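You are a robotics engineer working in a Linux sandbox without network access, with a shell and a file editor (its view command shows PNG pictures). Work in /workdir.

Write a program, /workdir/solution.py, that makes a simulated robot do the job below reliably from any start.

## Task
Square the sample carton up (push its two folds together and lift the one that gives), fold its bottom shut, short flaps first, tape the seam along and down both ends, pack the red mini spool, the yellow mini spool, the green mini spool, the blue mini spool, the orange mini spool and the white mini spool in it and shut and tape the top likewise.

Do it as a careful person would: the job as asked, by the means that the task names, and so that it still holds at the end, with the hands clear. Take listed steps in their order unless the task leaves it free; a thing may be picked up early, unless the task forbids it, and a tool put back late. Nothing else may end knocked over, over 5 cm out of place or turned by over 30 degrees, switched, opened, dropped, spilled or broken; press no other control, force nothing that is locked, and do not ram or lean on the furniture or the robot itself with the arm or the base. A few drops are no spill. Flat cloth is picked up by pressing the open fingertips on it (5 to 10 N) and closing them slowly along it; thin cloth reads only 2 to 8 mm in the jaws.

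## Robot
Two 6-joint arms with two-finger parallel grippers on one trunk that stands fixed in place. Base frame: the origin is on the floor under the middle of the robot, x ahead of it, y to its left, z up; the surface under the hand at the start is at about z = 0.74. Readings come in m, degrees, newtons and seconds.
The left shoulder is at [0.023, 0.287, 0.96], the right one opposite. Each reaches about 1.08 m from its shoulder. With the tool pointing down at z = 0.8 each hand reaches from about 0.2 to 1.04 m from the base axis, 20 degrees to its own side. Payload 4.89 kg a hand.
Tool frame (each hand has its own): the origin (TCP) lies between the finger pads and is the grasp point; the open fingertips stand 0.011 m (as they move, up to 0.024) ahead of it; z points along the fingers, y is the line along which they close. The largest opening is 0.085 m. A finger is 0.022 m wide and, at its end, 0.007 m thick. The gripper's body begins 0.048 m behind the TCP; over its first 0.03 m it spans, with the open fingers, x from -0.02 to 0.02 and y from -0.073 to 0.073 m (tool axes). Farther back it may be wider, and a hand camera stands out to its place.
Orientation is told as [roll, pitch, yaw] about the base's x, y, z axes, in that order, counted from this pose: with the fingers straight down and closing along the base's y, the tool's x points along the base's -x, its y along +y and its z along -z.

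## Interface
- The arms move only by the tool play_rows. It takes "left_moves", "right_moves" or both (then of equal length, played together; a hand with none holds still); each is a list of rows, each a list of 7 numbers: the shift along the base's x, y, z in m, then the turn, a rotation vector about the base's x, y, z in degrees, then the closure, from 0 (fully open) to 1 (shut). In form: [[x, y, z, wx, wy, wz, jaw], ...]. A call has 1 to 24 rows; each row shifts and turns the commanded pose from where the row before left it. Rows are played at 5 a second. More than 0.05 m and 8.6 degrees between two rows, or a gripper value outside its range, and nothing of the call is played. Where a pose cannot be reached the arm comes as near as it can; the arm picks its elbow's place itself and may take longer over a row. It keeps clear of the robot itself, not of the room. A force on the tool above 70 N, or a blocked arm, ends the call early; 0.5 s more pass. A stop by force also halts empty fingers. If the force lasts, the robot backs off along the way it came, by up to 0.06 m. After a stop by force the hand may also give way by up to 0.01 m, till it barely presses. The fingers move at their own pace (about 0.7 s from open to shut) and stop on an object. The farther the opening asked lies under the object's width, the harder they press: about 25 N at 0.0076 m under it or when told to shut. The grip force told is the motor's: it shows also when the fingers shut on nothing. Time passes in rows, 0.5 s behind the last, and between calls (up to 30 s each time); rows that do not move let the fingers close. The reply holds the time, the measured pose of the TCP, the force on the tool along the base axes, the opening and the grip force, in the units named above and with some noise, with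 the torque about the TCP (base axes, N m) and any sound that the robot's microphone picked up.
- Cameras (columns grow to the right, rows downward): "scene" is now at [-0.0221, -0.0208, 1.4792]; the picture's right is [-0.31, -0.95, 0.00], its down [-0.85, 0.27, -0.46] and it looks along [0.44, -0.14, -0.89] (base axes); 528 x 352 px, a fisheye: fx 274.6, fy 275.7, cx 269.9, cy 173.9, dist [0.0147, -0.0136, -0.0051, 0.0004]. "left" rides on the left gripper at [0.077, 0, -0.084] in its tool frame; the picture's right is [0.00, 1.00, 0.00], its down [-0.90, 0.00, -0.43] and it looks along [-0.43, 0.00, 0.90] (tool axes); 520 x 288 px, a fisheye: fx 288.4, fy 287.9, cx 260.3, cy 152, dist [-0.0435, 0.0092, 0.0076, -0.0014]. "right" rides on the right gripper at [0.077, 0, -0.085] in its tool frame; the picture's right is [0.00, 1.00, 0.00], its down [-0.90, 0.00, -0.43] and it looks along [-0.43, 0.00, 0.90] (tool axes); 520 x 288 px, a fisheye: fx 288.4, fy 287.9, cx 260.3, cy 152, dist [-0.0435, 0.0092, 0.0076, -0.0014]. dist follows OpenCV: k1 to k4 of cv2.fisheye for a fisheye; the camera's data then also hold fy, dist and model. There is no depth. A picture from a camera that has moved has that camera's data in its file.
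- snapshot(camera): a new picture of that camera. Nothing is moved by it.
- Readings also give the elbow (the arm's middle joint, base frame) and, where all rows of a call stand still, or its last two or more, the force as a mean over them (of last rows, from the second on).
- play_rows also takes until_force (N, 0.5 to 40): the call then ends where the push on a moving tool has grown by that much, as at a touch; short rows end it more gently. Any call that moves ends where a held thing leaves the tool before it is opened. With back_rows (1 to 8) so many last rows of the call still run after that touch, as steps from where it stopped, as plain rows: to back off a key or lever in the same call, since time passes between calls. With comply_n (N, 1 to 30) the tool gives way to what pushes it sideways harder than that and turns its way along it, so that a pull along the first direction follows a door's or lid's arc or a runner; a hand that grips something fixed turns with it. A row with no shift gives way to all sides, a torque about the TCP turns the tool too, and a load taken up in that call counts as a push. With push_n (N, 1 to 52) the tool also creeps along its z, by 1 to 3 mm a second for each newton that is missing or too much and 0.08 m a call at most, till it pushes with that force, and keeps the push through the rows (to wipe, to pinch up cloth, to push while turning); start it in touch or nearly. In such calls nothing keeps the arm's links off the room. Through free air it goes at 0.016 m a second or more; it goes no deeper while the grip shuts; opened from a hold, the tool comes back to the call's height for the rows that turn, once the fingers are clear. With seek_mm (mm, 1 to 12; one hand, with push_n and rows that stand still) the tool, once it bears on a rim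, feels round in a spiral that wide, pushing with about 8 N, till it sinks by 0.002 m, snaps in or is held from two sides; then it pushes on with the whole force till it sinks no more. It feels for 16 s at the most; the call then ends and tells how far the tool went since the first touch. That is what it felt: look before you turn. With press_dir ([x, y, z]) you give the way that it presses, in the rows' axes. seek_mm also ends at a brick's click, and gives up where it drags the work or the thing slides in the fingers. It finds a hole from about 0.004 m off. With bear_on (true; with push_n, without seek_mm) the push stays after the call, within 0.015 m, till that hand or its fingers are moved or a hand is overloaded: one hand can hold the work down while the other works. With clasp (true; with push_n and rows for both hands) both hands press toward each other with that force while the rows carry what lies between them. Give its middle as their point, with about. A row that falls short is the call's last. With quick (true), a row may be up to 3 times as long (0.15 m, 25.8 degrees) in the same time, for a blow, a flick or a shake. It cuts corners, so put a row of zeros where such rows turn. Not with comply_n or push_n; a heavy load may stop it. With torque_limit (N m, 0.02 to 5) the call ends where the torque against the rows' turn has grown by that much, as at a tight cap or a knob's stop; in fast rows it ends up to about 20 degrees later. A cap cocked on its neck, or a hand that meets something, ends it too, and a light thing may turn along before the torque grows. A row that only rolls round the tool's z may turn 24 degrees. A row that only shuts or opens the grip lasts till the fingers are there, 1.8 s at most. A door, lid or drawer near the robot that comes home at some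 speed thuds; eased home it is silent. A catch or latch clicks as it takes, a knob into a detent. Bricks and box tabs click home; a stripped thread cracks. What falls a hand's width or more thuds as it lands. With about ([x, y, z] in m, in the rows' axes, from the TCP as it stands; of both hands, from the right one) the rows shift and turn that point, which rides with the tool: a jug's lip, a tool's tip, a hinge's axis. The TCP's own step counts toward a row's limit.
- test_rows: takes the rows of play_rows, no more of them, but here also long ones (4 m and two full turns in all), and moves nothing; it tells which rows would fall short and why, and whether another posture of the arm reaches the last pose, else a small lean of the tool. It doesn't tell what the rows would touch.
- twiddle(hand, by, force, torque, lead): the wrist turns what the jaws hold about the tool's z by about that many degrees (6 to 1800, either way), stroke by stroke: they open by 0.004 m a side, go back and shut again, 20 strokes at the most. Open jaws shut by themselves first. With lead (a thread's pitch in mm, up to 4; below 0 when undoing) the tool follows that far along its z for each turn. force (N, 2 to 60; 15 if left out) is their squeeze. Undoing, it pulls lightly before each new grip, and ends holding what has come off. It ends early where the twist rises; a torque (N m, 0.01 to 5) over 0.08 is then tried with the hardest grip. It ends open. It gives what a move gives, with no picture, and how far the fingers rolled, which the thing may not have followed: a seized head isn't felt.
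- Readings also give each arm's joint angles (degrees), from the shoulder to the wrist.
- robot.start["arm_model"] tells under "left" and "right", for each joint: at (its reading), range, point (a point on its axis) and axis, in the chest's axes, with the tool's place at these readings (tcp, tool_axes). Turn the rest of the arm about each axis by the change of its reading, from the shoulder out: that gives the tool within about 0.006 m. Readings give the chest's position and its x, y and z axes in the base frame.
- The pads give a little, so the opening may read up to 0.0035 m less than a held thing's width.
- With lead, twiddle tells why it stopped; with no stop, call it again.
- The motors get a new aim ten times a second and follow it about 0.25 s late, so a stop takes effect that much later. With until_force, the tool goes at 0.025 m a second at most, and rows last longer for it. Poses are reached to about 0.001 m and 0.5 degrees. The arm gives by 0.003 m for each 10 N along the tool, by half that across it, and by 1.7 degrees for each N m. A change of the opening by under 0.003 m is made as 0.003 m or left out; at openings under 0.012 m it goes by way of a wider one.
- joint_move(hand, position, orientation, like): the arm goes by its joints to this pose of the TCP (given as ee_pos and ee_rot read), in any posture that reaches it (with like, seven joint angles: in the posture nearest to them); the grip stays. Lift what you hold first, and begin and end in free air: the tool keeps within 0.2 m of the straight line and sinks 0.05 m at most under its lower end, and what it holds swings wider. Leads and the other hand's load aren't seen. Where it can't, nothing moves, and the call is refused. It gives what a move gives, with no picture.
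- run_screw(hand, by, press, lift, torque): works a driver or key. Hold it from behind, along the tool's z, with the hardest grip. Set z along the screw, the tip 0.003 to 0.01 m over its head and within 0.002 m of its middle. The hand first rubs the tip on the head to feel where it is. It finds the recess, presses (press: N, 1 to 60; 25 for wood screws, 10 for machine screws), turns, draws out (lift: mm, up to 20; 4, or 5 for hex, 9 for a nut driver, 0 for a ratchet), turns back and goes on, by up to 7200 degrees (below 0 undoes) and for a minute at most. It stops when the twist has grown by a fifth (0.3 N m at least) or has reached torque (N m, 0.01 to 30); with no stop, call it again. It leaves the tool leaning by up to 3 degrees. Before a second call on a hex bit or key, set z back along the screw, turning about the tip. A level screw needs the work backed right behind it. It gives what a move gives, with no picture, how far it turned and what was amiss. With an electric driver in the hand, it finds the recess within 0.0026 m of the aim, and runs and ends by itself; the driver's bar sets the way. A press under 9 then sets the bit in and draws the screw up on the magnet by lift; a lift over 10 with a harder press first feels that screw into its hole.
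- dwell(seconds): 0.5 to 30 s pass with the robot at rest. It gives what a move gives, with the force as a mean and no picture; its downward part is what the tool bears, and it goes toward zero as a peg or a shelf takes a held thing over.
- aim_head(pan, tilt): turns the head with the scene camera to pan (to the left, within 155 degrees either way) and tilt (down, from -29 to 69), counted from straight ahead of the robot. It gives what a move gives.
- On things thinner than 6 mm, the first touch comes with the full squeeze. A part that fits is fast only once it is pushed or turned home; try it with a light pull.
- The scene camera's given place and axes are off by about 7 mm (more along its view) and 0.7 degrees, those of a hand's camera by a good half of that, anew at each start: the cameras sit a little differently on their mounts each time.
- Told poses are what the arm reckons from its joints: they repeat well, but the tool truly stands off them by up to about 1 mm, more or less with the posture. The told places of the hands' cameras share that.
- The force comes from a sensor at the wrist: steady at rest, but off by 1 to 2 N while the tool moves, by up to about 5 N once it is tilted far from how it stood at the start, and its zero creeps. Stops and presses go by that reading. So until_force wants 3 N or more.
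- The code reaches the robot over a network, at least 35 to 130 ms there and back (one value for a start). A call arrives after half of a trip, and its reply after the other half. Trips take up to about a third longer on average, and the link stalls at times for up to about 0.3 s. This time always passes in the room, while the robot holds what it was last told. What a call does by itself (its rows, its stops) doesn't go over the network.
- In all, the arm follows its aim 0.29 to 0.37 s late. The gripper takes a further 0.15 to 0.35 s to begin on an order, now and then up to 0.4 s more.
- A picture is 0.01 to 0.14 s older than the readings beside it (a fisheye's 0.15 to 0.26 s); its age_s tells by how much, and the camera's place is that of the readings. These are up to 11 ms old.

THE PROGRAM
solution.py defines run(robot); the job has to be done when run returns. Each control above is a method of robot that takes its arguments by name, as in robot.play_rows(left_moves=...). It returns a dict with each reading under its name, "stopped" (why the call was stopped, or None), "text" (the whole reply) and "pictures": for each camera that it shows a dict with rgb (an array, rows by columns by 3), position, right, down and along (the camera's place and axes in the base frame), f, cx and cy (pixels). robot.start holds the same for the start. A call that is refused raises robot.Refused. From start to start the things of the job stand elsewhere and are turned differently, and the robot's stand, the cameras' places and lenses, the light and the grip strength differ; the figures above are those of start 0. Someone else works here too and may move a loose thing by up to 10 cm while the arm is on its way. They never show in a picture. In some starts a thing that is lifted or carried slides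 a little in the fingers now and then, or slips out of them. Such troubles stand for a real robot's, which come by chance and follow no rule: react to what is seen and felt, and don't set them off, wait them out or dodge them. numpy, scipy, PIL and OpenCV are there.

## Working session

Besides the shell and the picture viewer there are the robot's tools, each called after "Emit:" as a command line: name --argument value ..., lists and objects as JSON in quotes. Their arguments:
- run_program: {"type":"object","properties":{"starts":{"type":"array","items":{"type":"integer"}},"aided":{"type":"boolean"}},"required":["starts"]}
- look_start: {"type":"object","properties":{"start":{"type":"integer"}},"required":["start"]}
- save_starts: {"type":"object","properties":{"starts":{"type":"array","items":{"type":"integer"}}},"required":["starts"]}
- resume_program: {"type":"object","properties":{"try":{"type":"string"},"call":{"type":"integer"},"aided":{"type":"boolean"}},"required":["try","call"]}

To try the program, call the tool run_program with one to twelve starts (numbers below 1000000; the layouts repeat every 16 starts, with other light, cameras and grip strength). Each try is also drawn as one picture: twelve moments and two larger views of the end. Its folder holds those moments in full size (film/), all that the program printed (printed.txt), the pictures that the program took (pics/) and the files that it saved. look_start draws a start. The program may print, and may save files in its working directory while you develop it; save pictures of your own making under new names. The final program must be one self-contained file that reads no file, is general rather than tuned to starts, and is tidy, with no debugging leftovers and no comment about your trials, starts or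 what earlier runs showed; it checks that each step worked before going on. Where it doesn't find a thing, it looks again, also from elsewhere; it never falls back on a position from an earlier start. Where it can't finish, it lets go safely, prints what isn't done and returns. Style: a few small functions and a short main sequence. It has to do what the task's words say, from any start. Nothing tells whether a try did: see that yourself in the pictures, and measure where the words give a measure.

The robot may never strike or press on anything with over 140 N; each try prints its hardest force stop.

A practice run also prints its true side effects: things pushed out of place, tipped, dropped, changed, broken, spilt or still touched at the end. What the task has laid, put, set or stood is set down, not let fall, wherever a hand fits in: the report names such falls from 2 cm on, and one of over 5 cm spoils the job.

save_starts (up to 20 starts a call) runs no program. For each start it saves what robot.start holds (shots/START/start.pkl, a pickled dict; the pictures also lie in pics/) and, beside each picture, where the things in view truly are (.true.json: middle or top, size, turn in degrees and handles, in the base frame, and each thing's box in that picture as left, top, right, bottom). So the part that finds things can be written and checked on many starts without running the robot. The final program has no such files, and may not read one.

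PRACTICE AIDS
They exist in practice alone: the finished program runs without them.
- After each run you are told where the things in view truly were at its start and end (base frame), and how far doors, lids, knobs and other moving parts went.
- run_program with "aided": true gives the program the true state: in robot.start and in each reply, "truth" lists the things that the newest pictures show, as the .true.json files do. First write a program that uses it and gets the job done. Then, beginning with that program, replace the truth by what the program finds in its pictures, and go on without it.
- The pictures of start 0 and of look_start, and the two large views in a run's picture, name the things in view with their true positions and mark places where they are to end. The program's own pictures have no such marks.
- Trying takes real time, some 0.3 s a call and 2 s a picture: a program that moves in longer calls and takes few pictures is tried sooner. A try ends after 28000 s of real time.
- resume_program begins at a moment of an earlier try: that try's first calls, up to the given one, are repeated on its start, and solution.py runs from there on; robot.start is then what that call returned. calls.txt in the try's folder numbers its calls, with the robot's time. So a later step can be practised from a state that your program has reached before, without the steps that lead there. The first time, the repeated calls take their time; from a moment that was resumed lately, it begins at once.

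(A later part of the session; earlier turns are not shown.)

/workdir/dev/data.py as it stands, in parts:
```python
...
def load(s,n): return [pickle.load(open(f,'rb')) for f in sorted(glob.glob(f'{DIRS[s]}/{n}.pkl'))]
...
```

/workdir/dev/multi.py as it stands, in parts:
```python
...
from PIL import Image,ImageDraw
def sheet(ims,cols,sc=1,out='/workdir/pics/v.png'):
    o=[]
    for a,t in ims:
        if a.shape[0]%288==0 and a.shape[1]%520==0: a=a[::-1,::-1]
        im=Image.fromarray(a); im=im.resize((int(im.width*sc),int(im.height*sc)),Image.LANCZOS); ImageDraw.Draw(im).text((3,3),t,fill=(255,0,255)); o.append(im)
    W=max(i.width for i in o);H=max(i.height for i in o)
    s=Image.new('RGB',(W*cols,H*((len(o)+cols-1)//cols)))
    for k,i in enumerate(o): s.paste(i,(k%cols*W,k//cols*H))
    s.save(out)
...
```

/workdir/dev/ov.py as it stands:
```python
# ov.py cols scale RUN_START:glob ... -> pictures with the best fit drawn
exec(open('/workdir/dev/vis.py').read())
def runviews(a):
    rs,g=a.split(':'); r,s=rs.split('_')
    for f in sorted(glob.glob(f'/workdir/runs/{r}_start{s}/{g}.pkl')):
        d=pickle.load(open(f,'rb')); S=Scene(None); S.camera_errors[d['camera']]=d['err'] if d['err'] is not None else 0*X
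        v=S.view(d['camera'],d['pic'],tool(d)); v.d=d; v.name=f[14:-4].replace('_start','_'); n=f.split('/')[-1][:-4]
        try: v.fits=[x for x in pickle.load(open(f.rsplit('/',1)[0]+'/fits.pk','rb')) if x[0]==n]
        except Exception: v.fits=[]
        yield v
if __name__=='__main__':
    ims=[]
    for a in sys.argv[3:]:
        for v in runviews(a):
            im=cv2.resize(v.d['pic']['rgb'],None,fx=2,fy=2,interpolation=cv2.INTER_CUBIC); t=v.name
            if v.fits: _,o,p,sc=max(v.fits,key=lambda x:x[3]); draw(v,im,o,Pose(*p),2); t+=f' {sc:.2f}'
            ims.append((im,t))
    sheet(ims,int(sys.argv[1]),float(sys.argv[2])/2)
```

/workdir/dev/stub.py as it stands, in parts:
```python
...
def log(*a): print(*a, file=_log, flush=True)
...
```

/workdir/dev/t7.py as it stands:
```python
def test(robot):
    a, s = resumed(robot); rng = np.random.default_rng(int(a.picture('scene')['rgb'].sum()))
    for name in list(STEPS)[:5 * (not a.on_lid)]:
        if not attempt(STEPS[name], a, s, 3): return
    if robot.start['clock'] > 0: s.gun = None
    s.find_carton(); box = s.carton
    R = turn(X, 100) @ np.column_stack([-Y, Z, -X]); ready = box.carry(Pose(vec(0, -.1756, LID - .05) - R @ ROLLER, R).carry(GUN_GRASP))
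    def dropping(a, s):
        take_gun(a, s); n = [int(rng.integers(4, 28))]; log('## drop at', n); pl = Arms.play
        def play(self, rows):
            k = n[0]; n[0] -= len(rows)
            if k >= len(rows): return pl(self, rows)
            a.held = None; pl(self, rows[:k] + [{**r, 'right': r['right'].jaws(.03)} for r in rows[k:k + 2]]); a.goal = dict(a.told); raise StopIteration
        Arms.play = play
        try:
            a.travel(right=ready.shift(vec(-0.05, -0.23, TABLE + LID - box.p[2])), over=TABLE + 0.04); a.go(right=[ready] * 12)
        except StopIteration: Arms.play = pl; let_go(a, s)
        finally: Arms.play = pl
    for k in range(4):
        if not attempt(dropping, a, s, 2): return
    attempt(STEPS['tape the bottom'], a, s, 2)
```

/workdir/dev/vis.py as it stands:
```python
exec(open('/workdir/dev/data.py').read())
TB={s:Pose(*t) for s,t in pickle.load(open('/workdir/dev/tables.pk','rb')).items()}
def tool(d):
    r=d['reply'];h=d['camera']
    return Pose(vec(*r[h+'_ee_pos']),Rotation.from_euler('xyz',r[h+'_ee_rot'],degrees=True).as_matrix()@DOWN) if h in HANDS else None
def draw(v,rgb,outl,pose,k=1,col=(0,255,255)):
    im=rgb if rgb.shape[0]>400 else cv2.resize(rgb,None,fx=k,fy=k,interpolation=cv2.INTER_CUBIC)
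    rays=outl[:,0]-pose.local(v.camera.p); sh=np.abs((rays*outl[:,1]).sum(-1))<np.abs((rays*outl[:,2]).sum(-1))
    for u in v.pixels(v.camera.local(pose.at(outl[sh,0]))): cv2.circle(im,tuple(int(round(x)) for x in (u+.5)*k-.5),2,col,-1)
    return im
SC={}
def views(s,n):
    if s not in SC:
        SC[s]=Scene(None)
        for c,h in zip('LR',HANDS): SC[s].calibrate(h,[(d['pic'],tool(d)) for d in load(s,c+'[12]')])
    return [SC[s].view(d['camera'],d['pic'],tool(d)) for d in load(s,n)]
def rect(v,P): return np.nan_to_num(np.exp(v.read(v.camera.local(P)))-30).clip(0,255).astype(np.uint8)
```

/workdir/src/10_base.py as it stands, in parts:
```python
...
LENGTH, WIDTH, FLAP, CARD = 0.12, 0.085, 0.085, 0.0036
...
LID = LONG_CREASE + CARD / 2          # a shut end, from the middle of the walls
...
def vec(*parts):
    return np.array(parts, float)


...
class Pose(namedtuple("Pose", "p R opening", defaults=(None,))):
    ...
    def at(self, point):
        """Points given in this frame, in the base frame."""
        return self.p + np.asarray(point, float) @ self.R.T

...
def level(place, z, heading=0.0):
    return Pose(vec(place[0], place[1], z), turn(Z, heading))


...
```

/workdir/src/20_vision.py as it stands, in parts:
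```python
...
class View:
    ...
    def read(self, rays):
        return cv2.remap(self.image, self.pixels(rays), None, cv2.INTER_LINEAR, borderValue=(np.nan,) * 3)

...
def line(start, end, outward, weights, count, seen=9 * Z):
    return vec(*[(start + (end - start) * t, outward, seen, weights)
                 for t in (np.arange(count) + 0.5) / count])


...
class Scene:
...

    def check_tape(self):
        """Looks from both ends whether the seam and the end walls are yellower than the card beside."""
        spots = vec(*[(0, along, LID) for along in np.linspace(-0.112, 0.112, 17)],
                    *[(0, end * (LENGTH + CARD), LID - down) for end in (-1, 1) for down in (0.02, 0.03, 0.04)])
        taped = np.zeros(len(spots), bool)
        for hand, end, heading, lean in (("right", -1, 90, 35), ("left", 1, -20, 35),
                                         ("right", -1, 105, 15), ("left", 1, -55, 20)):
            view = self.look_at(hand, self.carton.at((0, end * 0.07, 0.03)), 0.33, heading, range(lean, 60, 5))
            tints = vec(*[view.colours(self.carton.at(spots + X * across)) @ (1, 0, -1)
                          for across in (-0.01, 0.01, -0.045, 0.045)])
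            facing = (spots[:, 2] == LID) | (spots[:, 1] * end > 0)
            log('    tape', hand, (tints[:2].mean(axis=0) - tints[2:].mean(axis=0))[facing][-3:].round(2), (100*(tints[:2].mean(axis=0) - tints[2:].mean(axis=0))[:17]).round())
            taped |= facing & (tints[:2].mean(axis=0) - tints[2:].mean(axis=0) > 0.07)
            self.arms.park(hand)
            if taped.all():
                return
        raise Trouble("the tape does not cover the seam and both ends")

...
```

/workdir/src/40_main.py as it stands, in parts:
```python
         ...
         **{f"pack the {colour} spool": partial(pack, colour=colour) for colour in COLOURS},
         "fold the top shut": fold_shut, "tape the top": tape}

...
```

View /workdir/runs/052_start108/film.png

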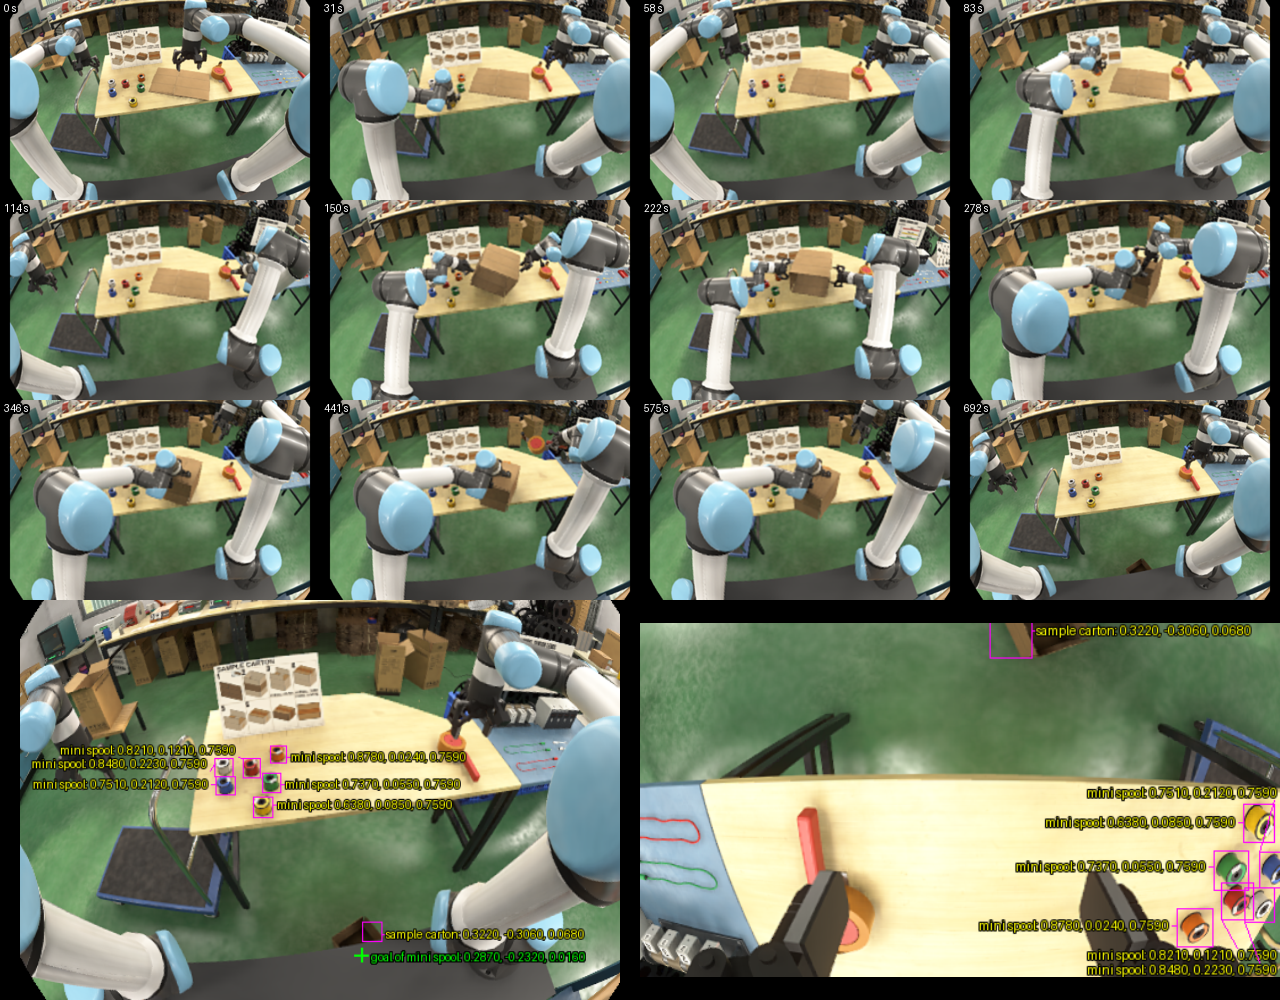

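```bash
cd /workdir && python3 - <<'E'
import pickle,glob
for n in ('021','023','028','029'):
    r=pickle.load(open(glob.glob(f'runs/052_start108/p{n}*')[0],'rb'))['reply']; print(n,r['left_ee_pos'],r['left_ft_force'])
E
cat dev/lw.py | head -20; python3 dev/lw.py 052 | cut -c1-200 | head -70
```

```text
021 [0.6392, -0.2091, 0.9427] [0.0, -2.5, 24.8]
023 [0.6395, -0.209, 0.9463] [-2.4, -1.0, 7.9]
028 [0.6398, -0.209, 0.9467] [-1.9, -2.2, 7.5]
029 [0.6387, -0.2091, 0.947] [-0.8, -2.4, 2.3]
import re,sys,glob,numpy as np
for f in sorted(glob.glob(f'/workdir/runs/{sys.argv[1]}*/log.txt')):
    for sec in open(f).read().split('## ')[1:]:
        if not sec.startswith('tape'): continue
        L=sec.split('\n'); num=lambda s:np.array(re.findall(r'-?\d+\.?\d*',s),float)
        m=re.search(r'find_carton.*mid\[(.*)\]\n    fit box \[(.*?)\] h(\S+)',sec); o=''
        if m:
            h=np.radians(float(m[3])); d=num(m[2])-num(m[1]); o=f"errVU {1000*(d[0]*np.cos(h)+d[1]*np.sin(h)):.0f} {1000*(-d[0]*np.sin(h)+d[1]*np.cos(h)):.0f}"
        seq=[]
        for l in L:
            m=re.search(r' (lay\.|tape_seam\.\w*) r\[.*?\] e\[.*?\] F\[(.*?)\] o(\d+)(.*)',l)
            if m:
                F=num(m[2]); seq.append((m[1],f"{F@(-.82,.57,0):.0f},{F[2]:.0f}"+(f'o{m[3]}' if m[3]!='22' else '')+''.join(w[0] for w in re.findall(r'\w+',m[4]))))
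            m=re.search(r'fit  \[.*d\[(.*?)\]\[(.*?)\]',l)
            if m and seq: seq.append(('g',f"<{num(m[1])[0]:.0f} {num(m[1])[1]:.0f} {num(m[1])[2]:.0f} {num(m[2])[1]:.0f}>"))
        out=[]
        for i,(k,s) in enumerate(seq): out.append('.' if k.endswith('pr') and i+1<len(seq) and seq[i+1][0]==k else s+' ')
        print(f.split('start')[1][:-8],sec[9:12],o,''.join(out),' '.join(re.sub(r'\s+',' ',x) for x in re.findall(r'tape \w+ (\[[^\]]{5,22}\]) ',sec)))
100 bot  0,-3 -1,-3 <-1 -1 -1 1> 0,-3 ......-5,-2 -2,10rrr -1,11rr <0 -1 1 -1> 0,6rrrrr <0 1 1 -1> 1,0 .5,0r 6,0r 1,-2s  [0.32 0.29 0.31] [0.44 0.4 0.44]
100 top  0,-3 -1,-3 <-1 0 1 0> -1,-3 ......-6,-3r -1,8rsrrr -1,9rr <0 0 0 -0> 0,7rrrrr <0 1 0 -1> 1,0 .4,-1 6,0rsr 1,-2s  [0.29 0.33 0.31] [0.4 0.39 0.34]
101 bot  -2,-4 -3,-4 <1 -1 -2 1> -3,-3 ....-7,-3 -3,10rrr -3,9rr <0 0 0 -0> -1,4rrrrr <-1 1 1 -0> 2,-3r 3,-3r -1,-4s  [0.37 0.35 0.37] [0.47 0.47 0.47]
101 top  -2,-4 -2,-3 <1 -1 0 -1> -2,-4 ....-6,-4 -3,6rsrrr -3,7rr <0 0 0 -0> -2,4rrrrrr <-1 1 1 -0> 2,-3r 4,-2rsr -2,-3s  [0.3 0.29 0.27] [0.38 0.39 0.39]
102 bot  1,-4 0,-4 <-1 0 1 -0> 0,-4 ....-4,-5 -2,8rrr -2,8rr <0 0 0 0> -2,5rrrrr <0 1 0 -0> 1,-3 6,-2r 8,-2r -1,-4s  [0.43 0.43 0.43] [0.43 0.44 0.46]
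102 top  -0,-4 -1,-4 <1 0 0 2> -0,-4 .....-7,-4r -1,8rsrrr -2,10rr <0 1 0 -0> -1,4rrrrr <0 1 0 0> 1,-3 4,-2r 6,-2rsr -0,-4s  [0.42 0.4 0.41] [0.46 0.47 0.47]
103 bot  -2,-5 -2,-4 <-2 1 -1 -1> -2,-5 ......-6,-5 -3,8rrr -3,8rr <-1 2 1 -0> -2,4rrrrr <-1 2 1 0> 1,-3 4,-4r 6,-2r -1,-4s  [0.26 0.25 0.27] [0.48 0.48 0.49]
103 top  -2,-5 -2,-5 <-17 3 -13 11>  
103 top  -2,-5 -2,-5 <-2 1 -1 -0> -2,-5 .....-6,-5r -3,8rsrrr -3,7rr <0 1 1 -0> -1,5rrrrr <-1 2 0 -1> 3,-4 4,-3rsr -1,-4s  [0.2 0.17 0.17] [0.46 0.45 0.46]
104 bot  -1,-6 -2,-6 <2 0 -2 0> -2,-5 .-5,-6 -3,7rrr -3,7rr <-1 0 0 0> -2,1rrrrrr <0 1 0 -1> 2,-6r 5,-6 7,-5r -1,-7s  [0.41 0.4 0.4 ] [0.47 0.47 0.47]
104 top  -2,-6 -3,-6 <1 -1 -1 0> -3,-6 .....-7,-6r -5,7rsrr -4,6rr <0 0 0 0> -2,1rrrrr <0 1 -1 -0> -1,-7 2,-7r 4,-6rsr -1,-6s  [0.37 0.36 0.35] [0.44 0.44 0.45]
105 bot  -1,-7 -1,-6 <-1 1 -3 0> -1,-6 .....-5,-6 -2,6rrr -2,7rr <0 1 1 -1> -2,1rrrrr <-1 2 1 -1> -0,-6 3,-6 6,-6rr -0,-7s  [0.39 0.38 0.38] [0.5 0.48 0.5 ]
105 top  0,-6 0,-6 <-2 1 -3 1> 0,-6 .....-4,-6r -2,6rsrrr -1,4rr <0 1 0 -1> -2,3rrrrr <-1 2 1 -1> -0,-6 .5,-6r 7,-4rsrr 1,-6s  [0.06 0.06 0.08] [0.44 0.43 0.43] [0.3 0.39 0.37]
106 bot  1,-4 -1,-4 <0 1 0 -0> -1,-3 ...-4,-4 -2,9rrr -2,8rr <-1 1 1 -1> -2,4rrrrr <-1 4 0 0> -1,-3 .4,-3r 5,-2r 0,-4s  [0.26 0.25 0.27] [0.5 0.5 0.53]
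106 top  0,-4 0,-4 <-2 1 -1 -0> -1,-3 ......-6,-3r -2,8rsrrr -1,9rr <-1 1 1 -0> -2,5rrrrr <-1 3 0 -1> -1,-3 ..5,-3r 6,-2rsrr 0,-4s  [0.33 0.32 0.29] [0.42 0.42 0.44]
107 bot  -1,-5 -1,-5 <2 -1 -3 1> -1,-4 ..-6,-4 -3,8rrr -1,8rr <0 -1 1 0> 0,5rrrrr <-1 0 0 0> 2,-3 5,-3r 6,-3r -1,-4s  [0.4 0.4 0.4] [0.54 0.53 0.55]
107 top  -2,-5 -1,-5 <4 -1 -6 2> -1,-5 ....-6,-4r -2,7rsrrr -3,6rr <0 0 0 0> -1,3rrrrrr <0 0 0 0> 1,-4 4,-4r 6,-3rsrr -1,-4s  
107 top   [0.39 0.38 0.36] [0.51 0.5 0.51]
108 bot  1,2o0  
108 bot  3,-4 3,-4 <0 -1 1 -1> 3,-3 ....-2,-3 -8,0rrr -4,-3  
108 bot  4,-3 3,-4 <1 -1 1 -1> 3,-4 ....-1,-3 0,-3r -2,-2  
108 bot  3,-3 2,-3 <1 -1 -9 4> 3,-3 .....-1,-3 -2,-1rr -2,-1  
109 bot  1,-3 1,-4 <2 -1 -6 2> 1,-3 ....-4,-4 0,9rrr -1,8rr <0 0 0 -1> -1,3rrrrr <-1 0 2 -1> 0,-3 .7,-2r 7,-2r 0,-3s  [0.37 0.36 0.36] [0.51 0.52 0.51]
109 top  1,-4 1,-4 <2 -1 -2 0> 0,-3 ...-2,-4 -2,8rr 0,9rr <-1 -1 1 -1> -0,4rrrrrr <-1 0 1 -0> 3,-4r 5,-2 8,-2rsrr -0,-4s  [0.38 0.35 0.29] [0.46 0.48 0.47]
110 bot  2,-4 2,-4 <2 0 1 0> 1,-4 ....-2,-4 0,9rrr -2,10rr <0 0 0 0> -1,8rrrrrr <0 1 -1 -0> 2,-2r 5,-1 8,-1r 1,-3s  [0.36 0.37 0.36] [0.57 0.57 0.57]
110 top  2,-4 3,-4 <1 0 0 0> 2,-3 ...-1,-4 0,7r 0,8rr <0 0 0 0> -1,6rrrrr <1 0 -1 -1> 3,-2 .9,-1 11,-1rsrr 2,-3s  [0.14 0. 0.03] [0.56 0.55 0.53] [0.1 0. 0.13] [0.57 0.55 0.56]
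110 top  2,-4 2,-5 <2 -1 0 0> 2,-4 ....-2,-4r -1,8rsrr 1,7rr <0 0 0 0> -1,7rrrrr <0 1 0 -0> 0,-2 .5,-2r 7,0rsrr 1,-4s  [0.38 0.36 0.36] [0.56 0.54 0.53]
111 bot  -0,-3 -0,-4 <0 1 0 -0> -2,-3 ...-4,-4 -3,10rrr -3,9rr <0 2 0 0> -3,3rrrrrr <0 2 0 -1> 0,-4r 4,-3 5,-4r -3,-4s  [0.41 0.41 0.42] [0.49 0.49 0.48]
111 top  -1,-3 -1,-3 <0 1 -2 1> -2,-3 ....-5,-3 -3,9rsrrr -3,8rr <0 1 0 -1> -4,4rrrrrr <-1 2 1 -0> -1,-4 .4,-3 4,-4rsrr -2,-4s  [0.46 0.44 0.43] [0.46 0.43 0.43]
```

```bash
cd /workdir; cat > dev/tp.py <<'E'
# tp.py RUN start... : unfolded far wall | lid | near wall, from the last check of bottom and top
__name__='x'
exec(open('/workdir/dev/ov.py').read())
rows=[]; k=.001
for st in sys.argv[2:]:
    L=open(f'/workdir/runs/{sys.argv[1]}_start{st}/log.txt').read(); row=[]
    for which in ('bottom','top'):
        secs=[x for x in L.split('## ')[1:] if x.startswith('tape the '+which) and 'check_tape' in x]
        if not secs: row.append(np.zeros((110,470,3),np.uint8)); continue
        sec=secs[-1]; m=re.findall(r'fit box \[(.*?)\] h(\S+)',sec)[-1]; p=vec(*m[0].split()); box=level(p,p[2],float(m[1]))
        vr,vl=[next(runviews(f'{sys.argv[1]}_{st}:{n}')) for n in re.findall(r'p\d+_check_tape',sec)[:2]]
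        s,w=np.meshgrid((np.arange(470)-235)*k,(np.arange(110)-55)*k); E=LENGTH+CARD
        P=box.at(np.stack([w,np.clip(s,-E,E),LID-np.maximum(0,np.abs(s)-E)],-1))
        im=np.where((s<.06)[...,None],rect(vr,P),rect(vl,P)).copy()
        for d in (0,.05):
            for g in (1,-1): x=int(235+g*(E+d)/k); cv2.line(im,(x,0),(x,14),(0,0,255))
        cv2.putText(im,st+' '+which,(190,14),0,.45,(0,0,255)); row.append(im)
    rows.append(np.hstack(row))
if len(rows)>4:
    rows+=[rows[0]*0]*(len(rows)%2); im=cv2.resize(np.hstack([np.vstack(rows[::2]),np.vstack(rows[1::2])]),None,fx=.82,fy=.82,interpolation=cv2.INTER_AREA)
else: im=cv2.resize(np.vstack(rows),None,fx=1.4,fy=1.4)
cv2.imwrite('/workdir/pics/v.png',im[...,::-1])
E
python3 dev/tp.py 052 100 101 102 103 104 105 106 107 109 110 111
```

```text
(no output)
```

View /workdir/pics/v.png

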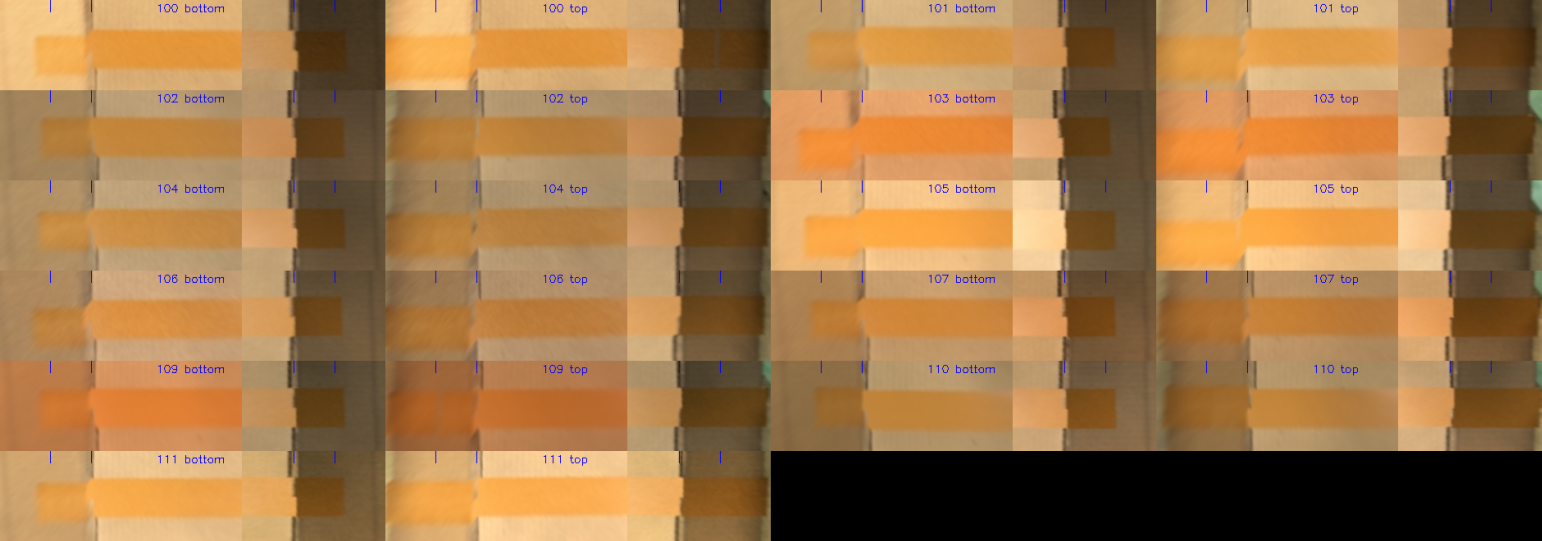

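```bash
cd /workdir && cat > dev/tw.py <<'E'
# tw.py RUN start... : tint profile down both end walls after the top is taped
__name__='x'
exec(open('/workdir/dev/ov.py').read())
cols=[]; k=.0004
for st in sys.argv[2:]:
    L=open(f'/workdir/runs/{sys.argv[1]}_start{st}/log.txt').read(); col=[]
    sec=[x for x in L.split('## ')[1:] if x.startswith('tape the top') and 'check_tape' in x][-1]
    m=re.findall(r'fit box \[(.*?)\] h(\S+)',sec)[-1]; p=vec(*m[0].split()); box=level(p,p[2],float(m[1]))
    for n,e in zip(re.findall(r'p\d+_check_tape',sec)[:2],(-1,1)):
        v=next(runviews(f'{sys.argv[1]}_{st}:{n}')); w,d=np.meshgrid((np.arange(140)-70)*.0007,(np.arange(300)-15)*k)
        im=rect(v,box.at(np.stack([w,w*0+e*(LENGTH+CARD),LID-d],-1))).astype(float); im=(im*130/im[60:240].mean()).clip(0,255).astype(np.uint8)
        for t in range(0,11): cv2.line(im,(0,15+t*25),(5+6*(t%5==0),15+t*25),(0,0,255))
        cv2.putText(im,st,(50,12),0,.45,(0,0,255)); col.append(im)
    cols.append(np.vstack(col))
cv2.imwrite('/workdir/pics/v.png',np.hstack(cols)[...,::-1])
E
python3 dev/tw.py 052 100 101 102 103 104 105 106 107 109 110 111; grep -A45 "## tape the top" runs/052_start100/log.txt | grep "lay\|tape_seam" | tail -8 | cut -c1-100; tail -32 runs/052_start100/calls.txt | head -18 | tr '\n' ';'
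```

```text
730.5 lay. r[725 -243 1048] e[0 0 4] F[0 -2 9] o22  rip, rip
746.2 lay. r[477 -71 1014] e[-1 2 3] F[0 0 7] o22  rip, rip, rip rip, rip
750.6 tape_seam. r[431 -40 967] e[-1 3 0] F[-1 1 0] o22 
751.5 tape_seam.pr r[434 -42 968] e[-1 3 1] F[-1 2 0] o22 
752.4 tape_seam.pr r[435 -43 967] e[-2 3 0] F[-3 3 -1] o22 
756.0 lay. r[437 -44 895] e[-2 3 2] F[-4 4 0] o22  rip, snap, rip
758.6 tape_seam. r[452 -53 1083] e[0 3 1] F[-1 0 -2] o22  snap
761.3 tape_seam.sh l[691 -132 918] e[0 0 1] F[0 1 -2] o39 
276 723.8 s play_rows;277 727.0 s play_rows;278 730.5 s play_rows;279 730.6 s snapshot;280 734.4 s play_rows;281 737.1 s play_rows;282 742.6 s play_rows;283 746.2 s play_rows;284 746.3 s snapshot;285 750.6 s play_rows;286 751.5 s play_rows;287 752.4 s play_rows;288 756.0 s play_rows;289 758.6 s play_rows;290 759.6 s play_rows;291 761.3 s play_rows;292 766.4 s play_rows;293 772.8 s play_rows;
```

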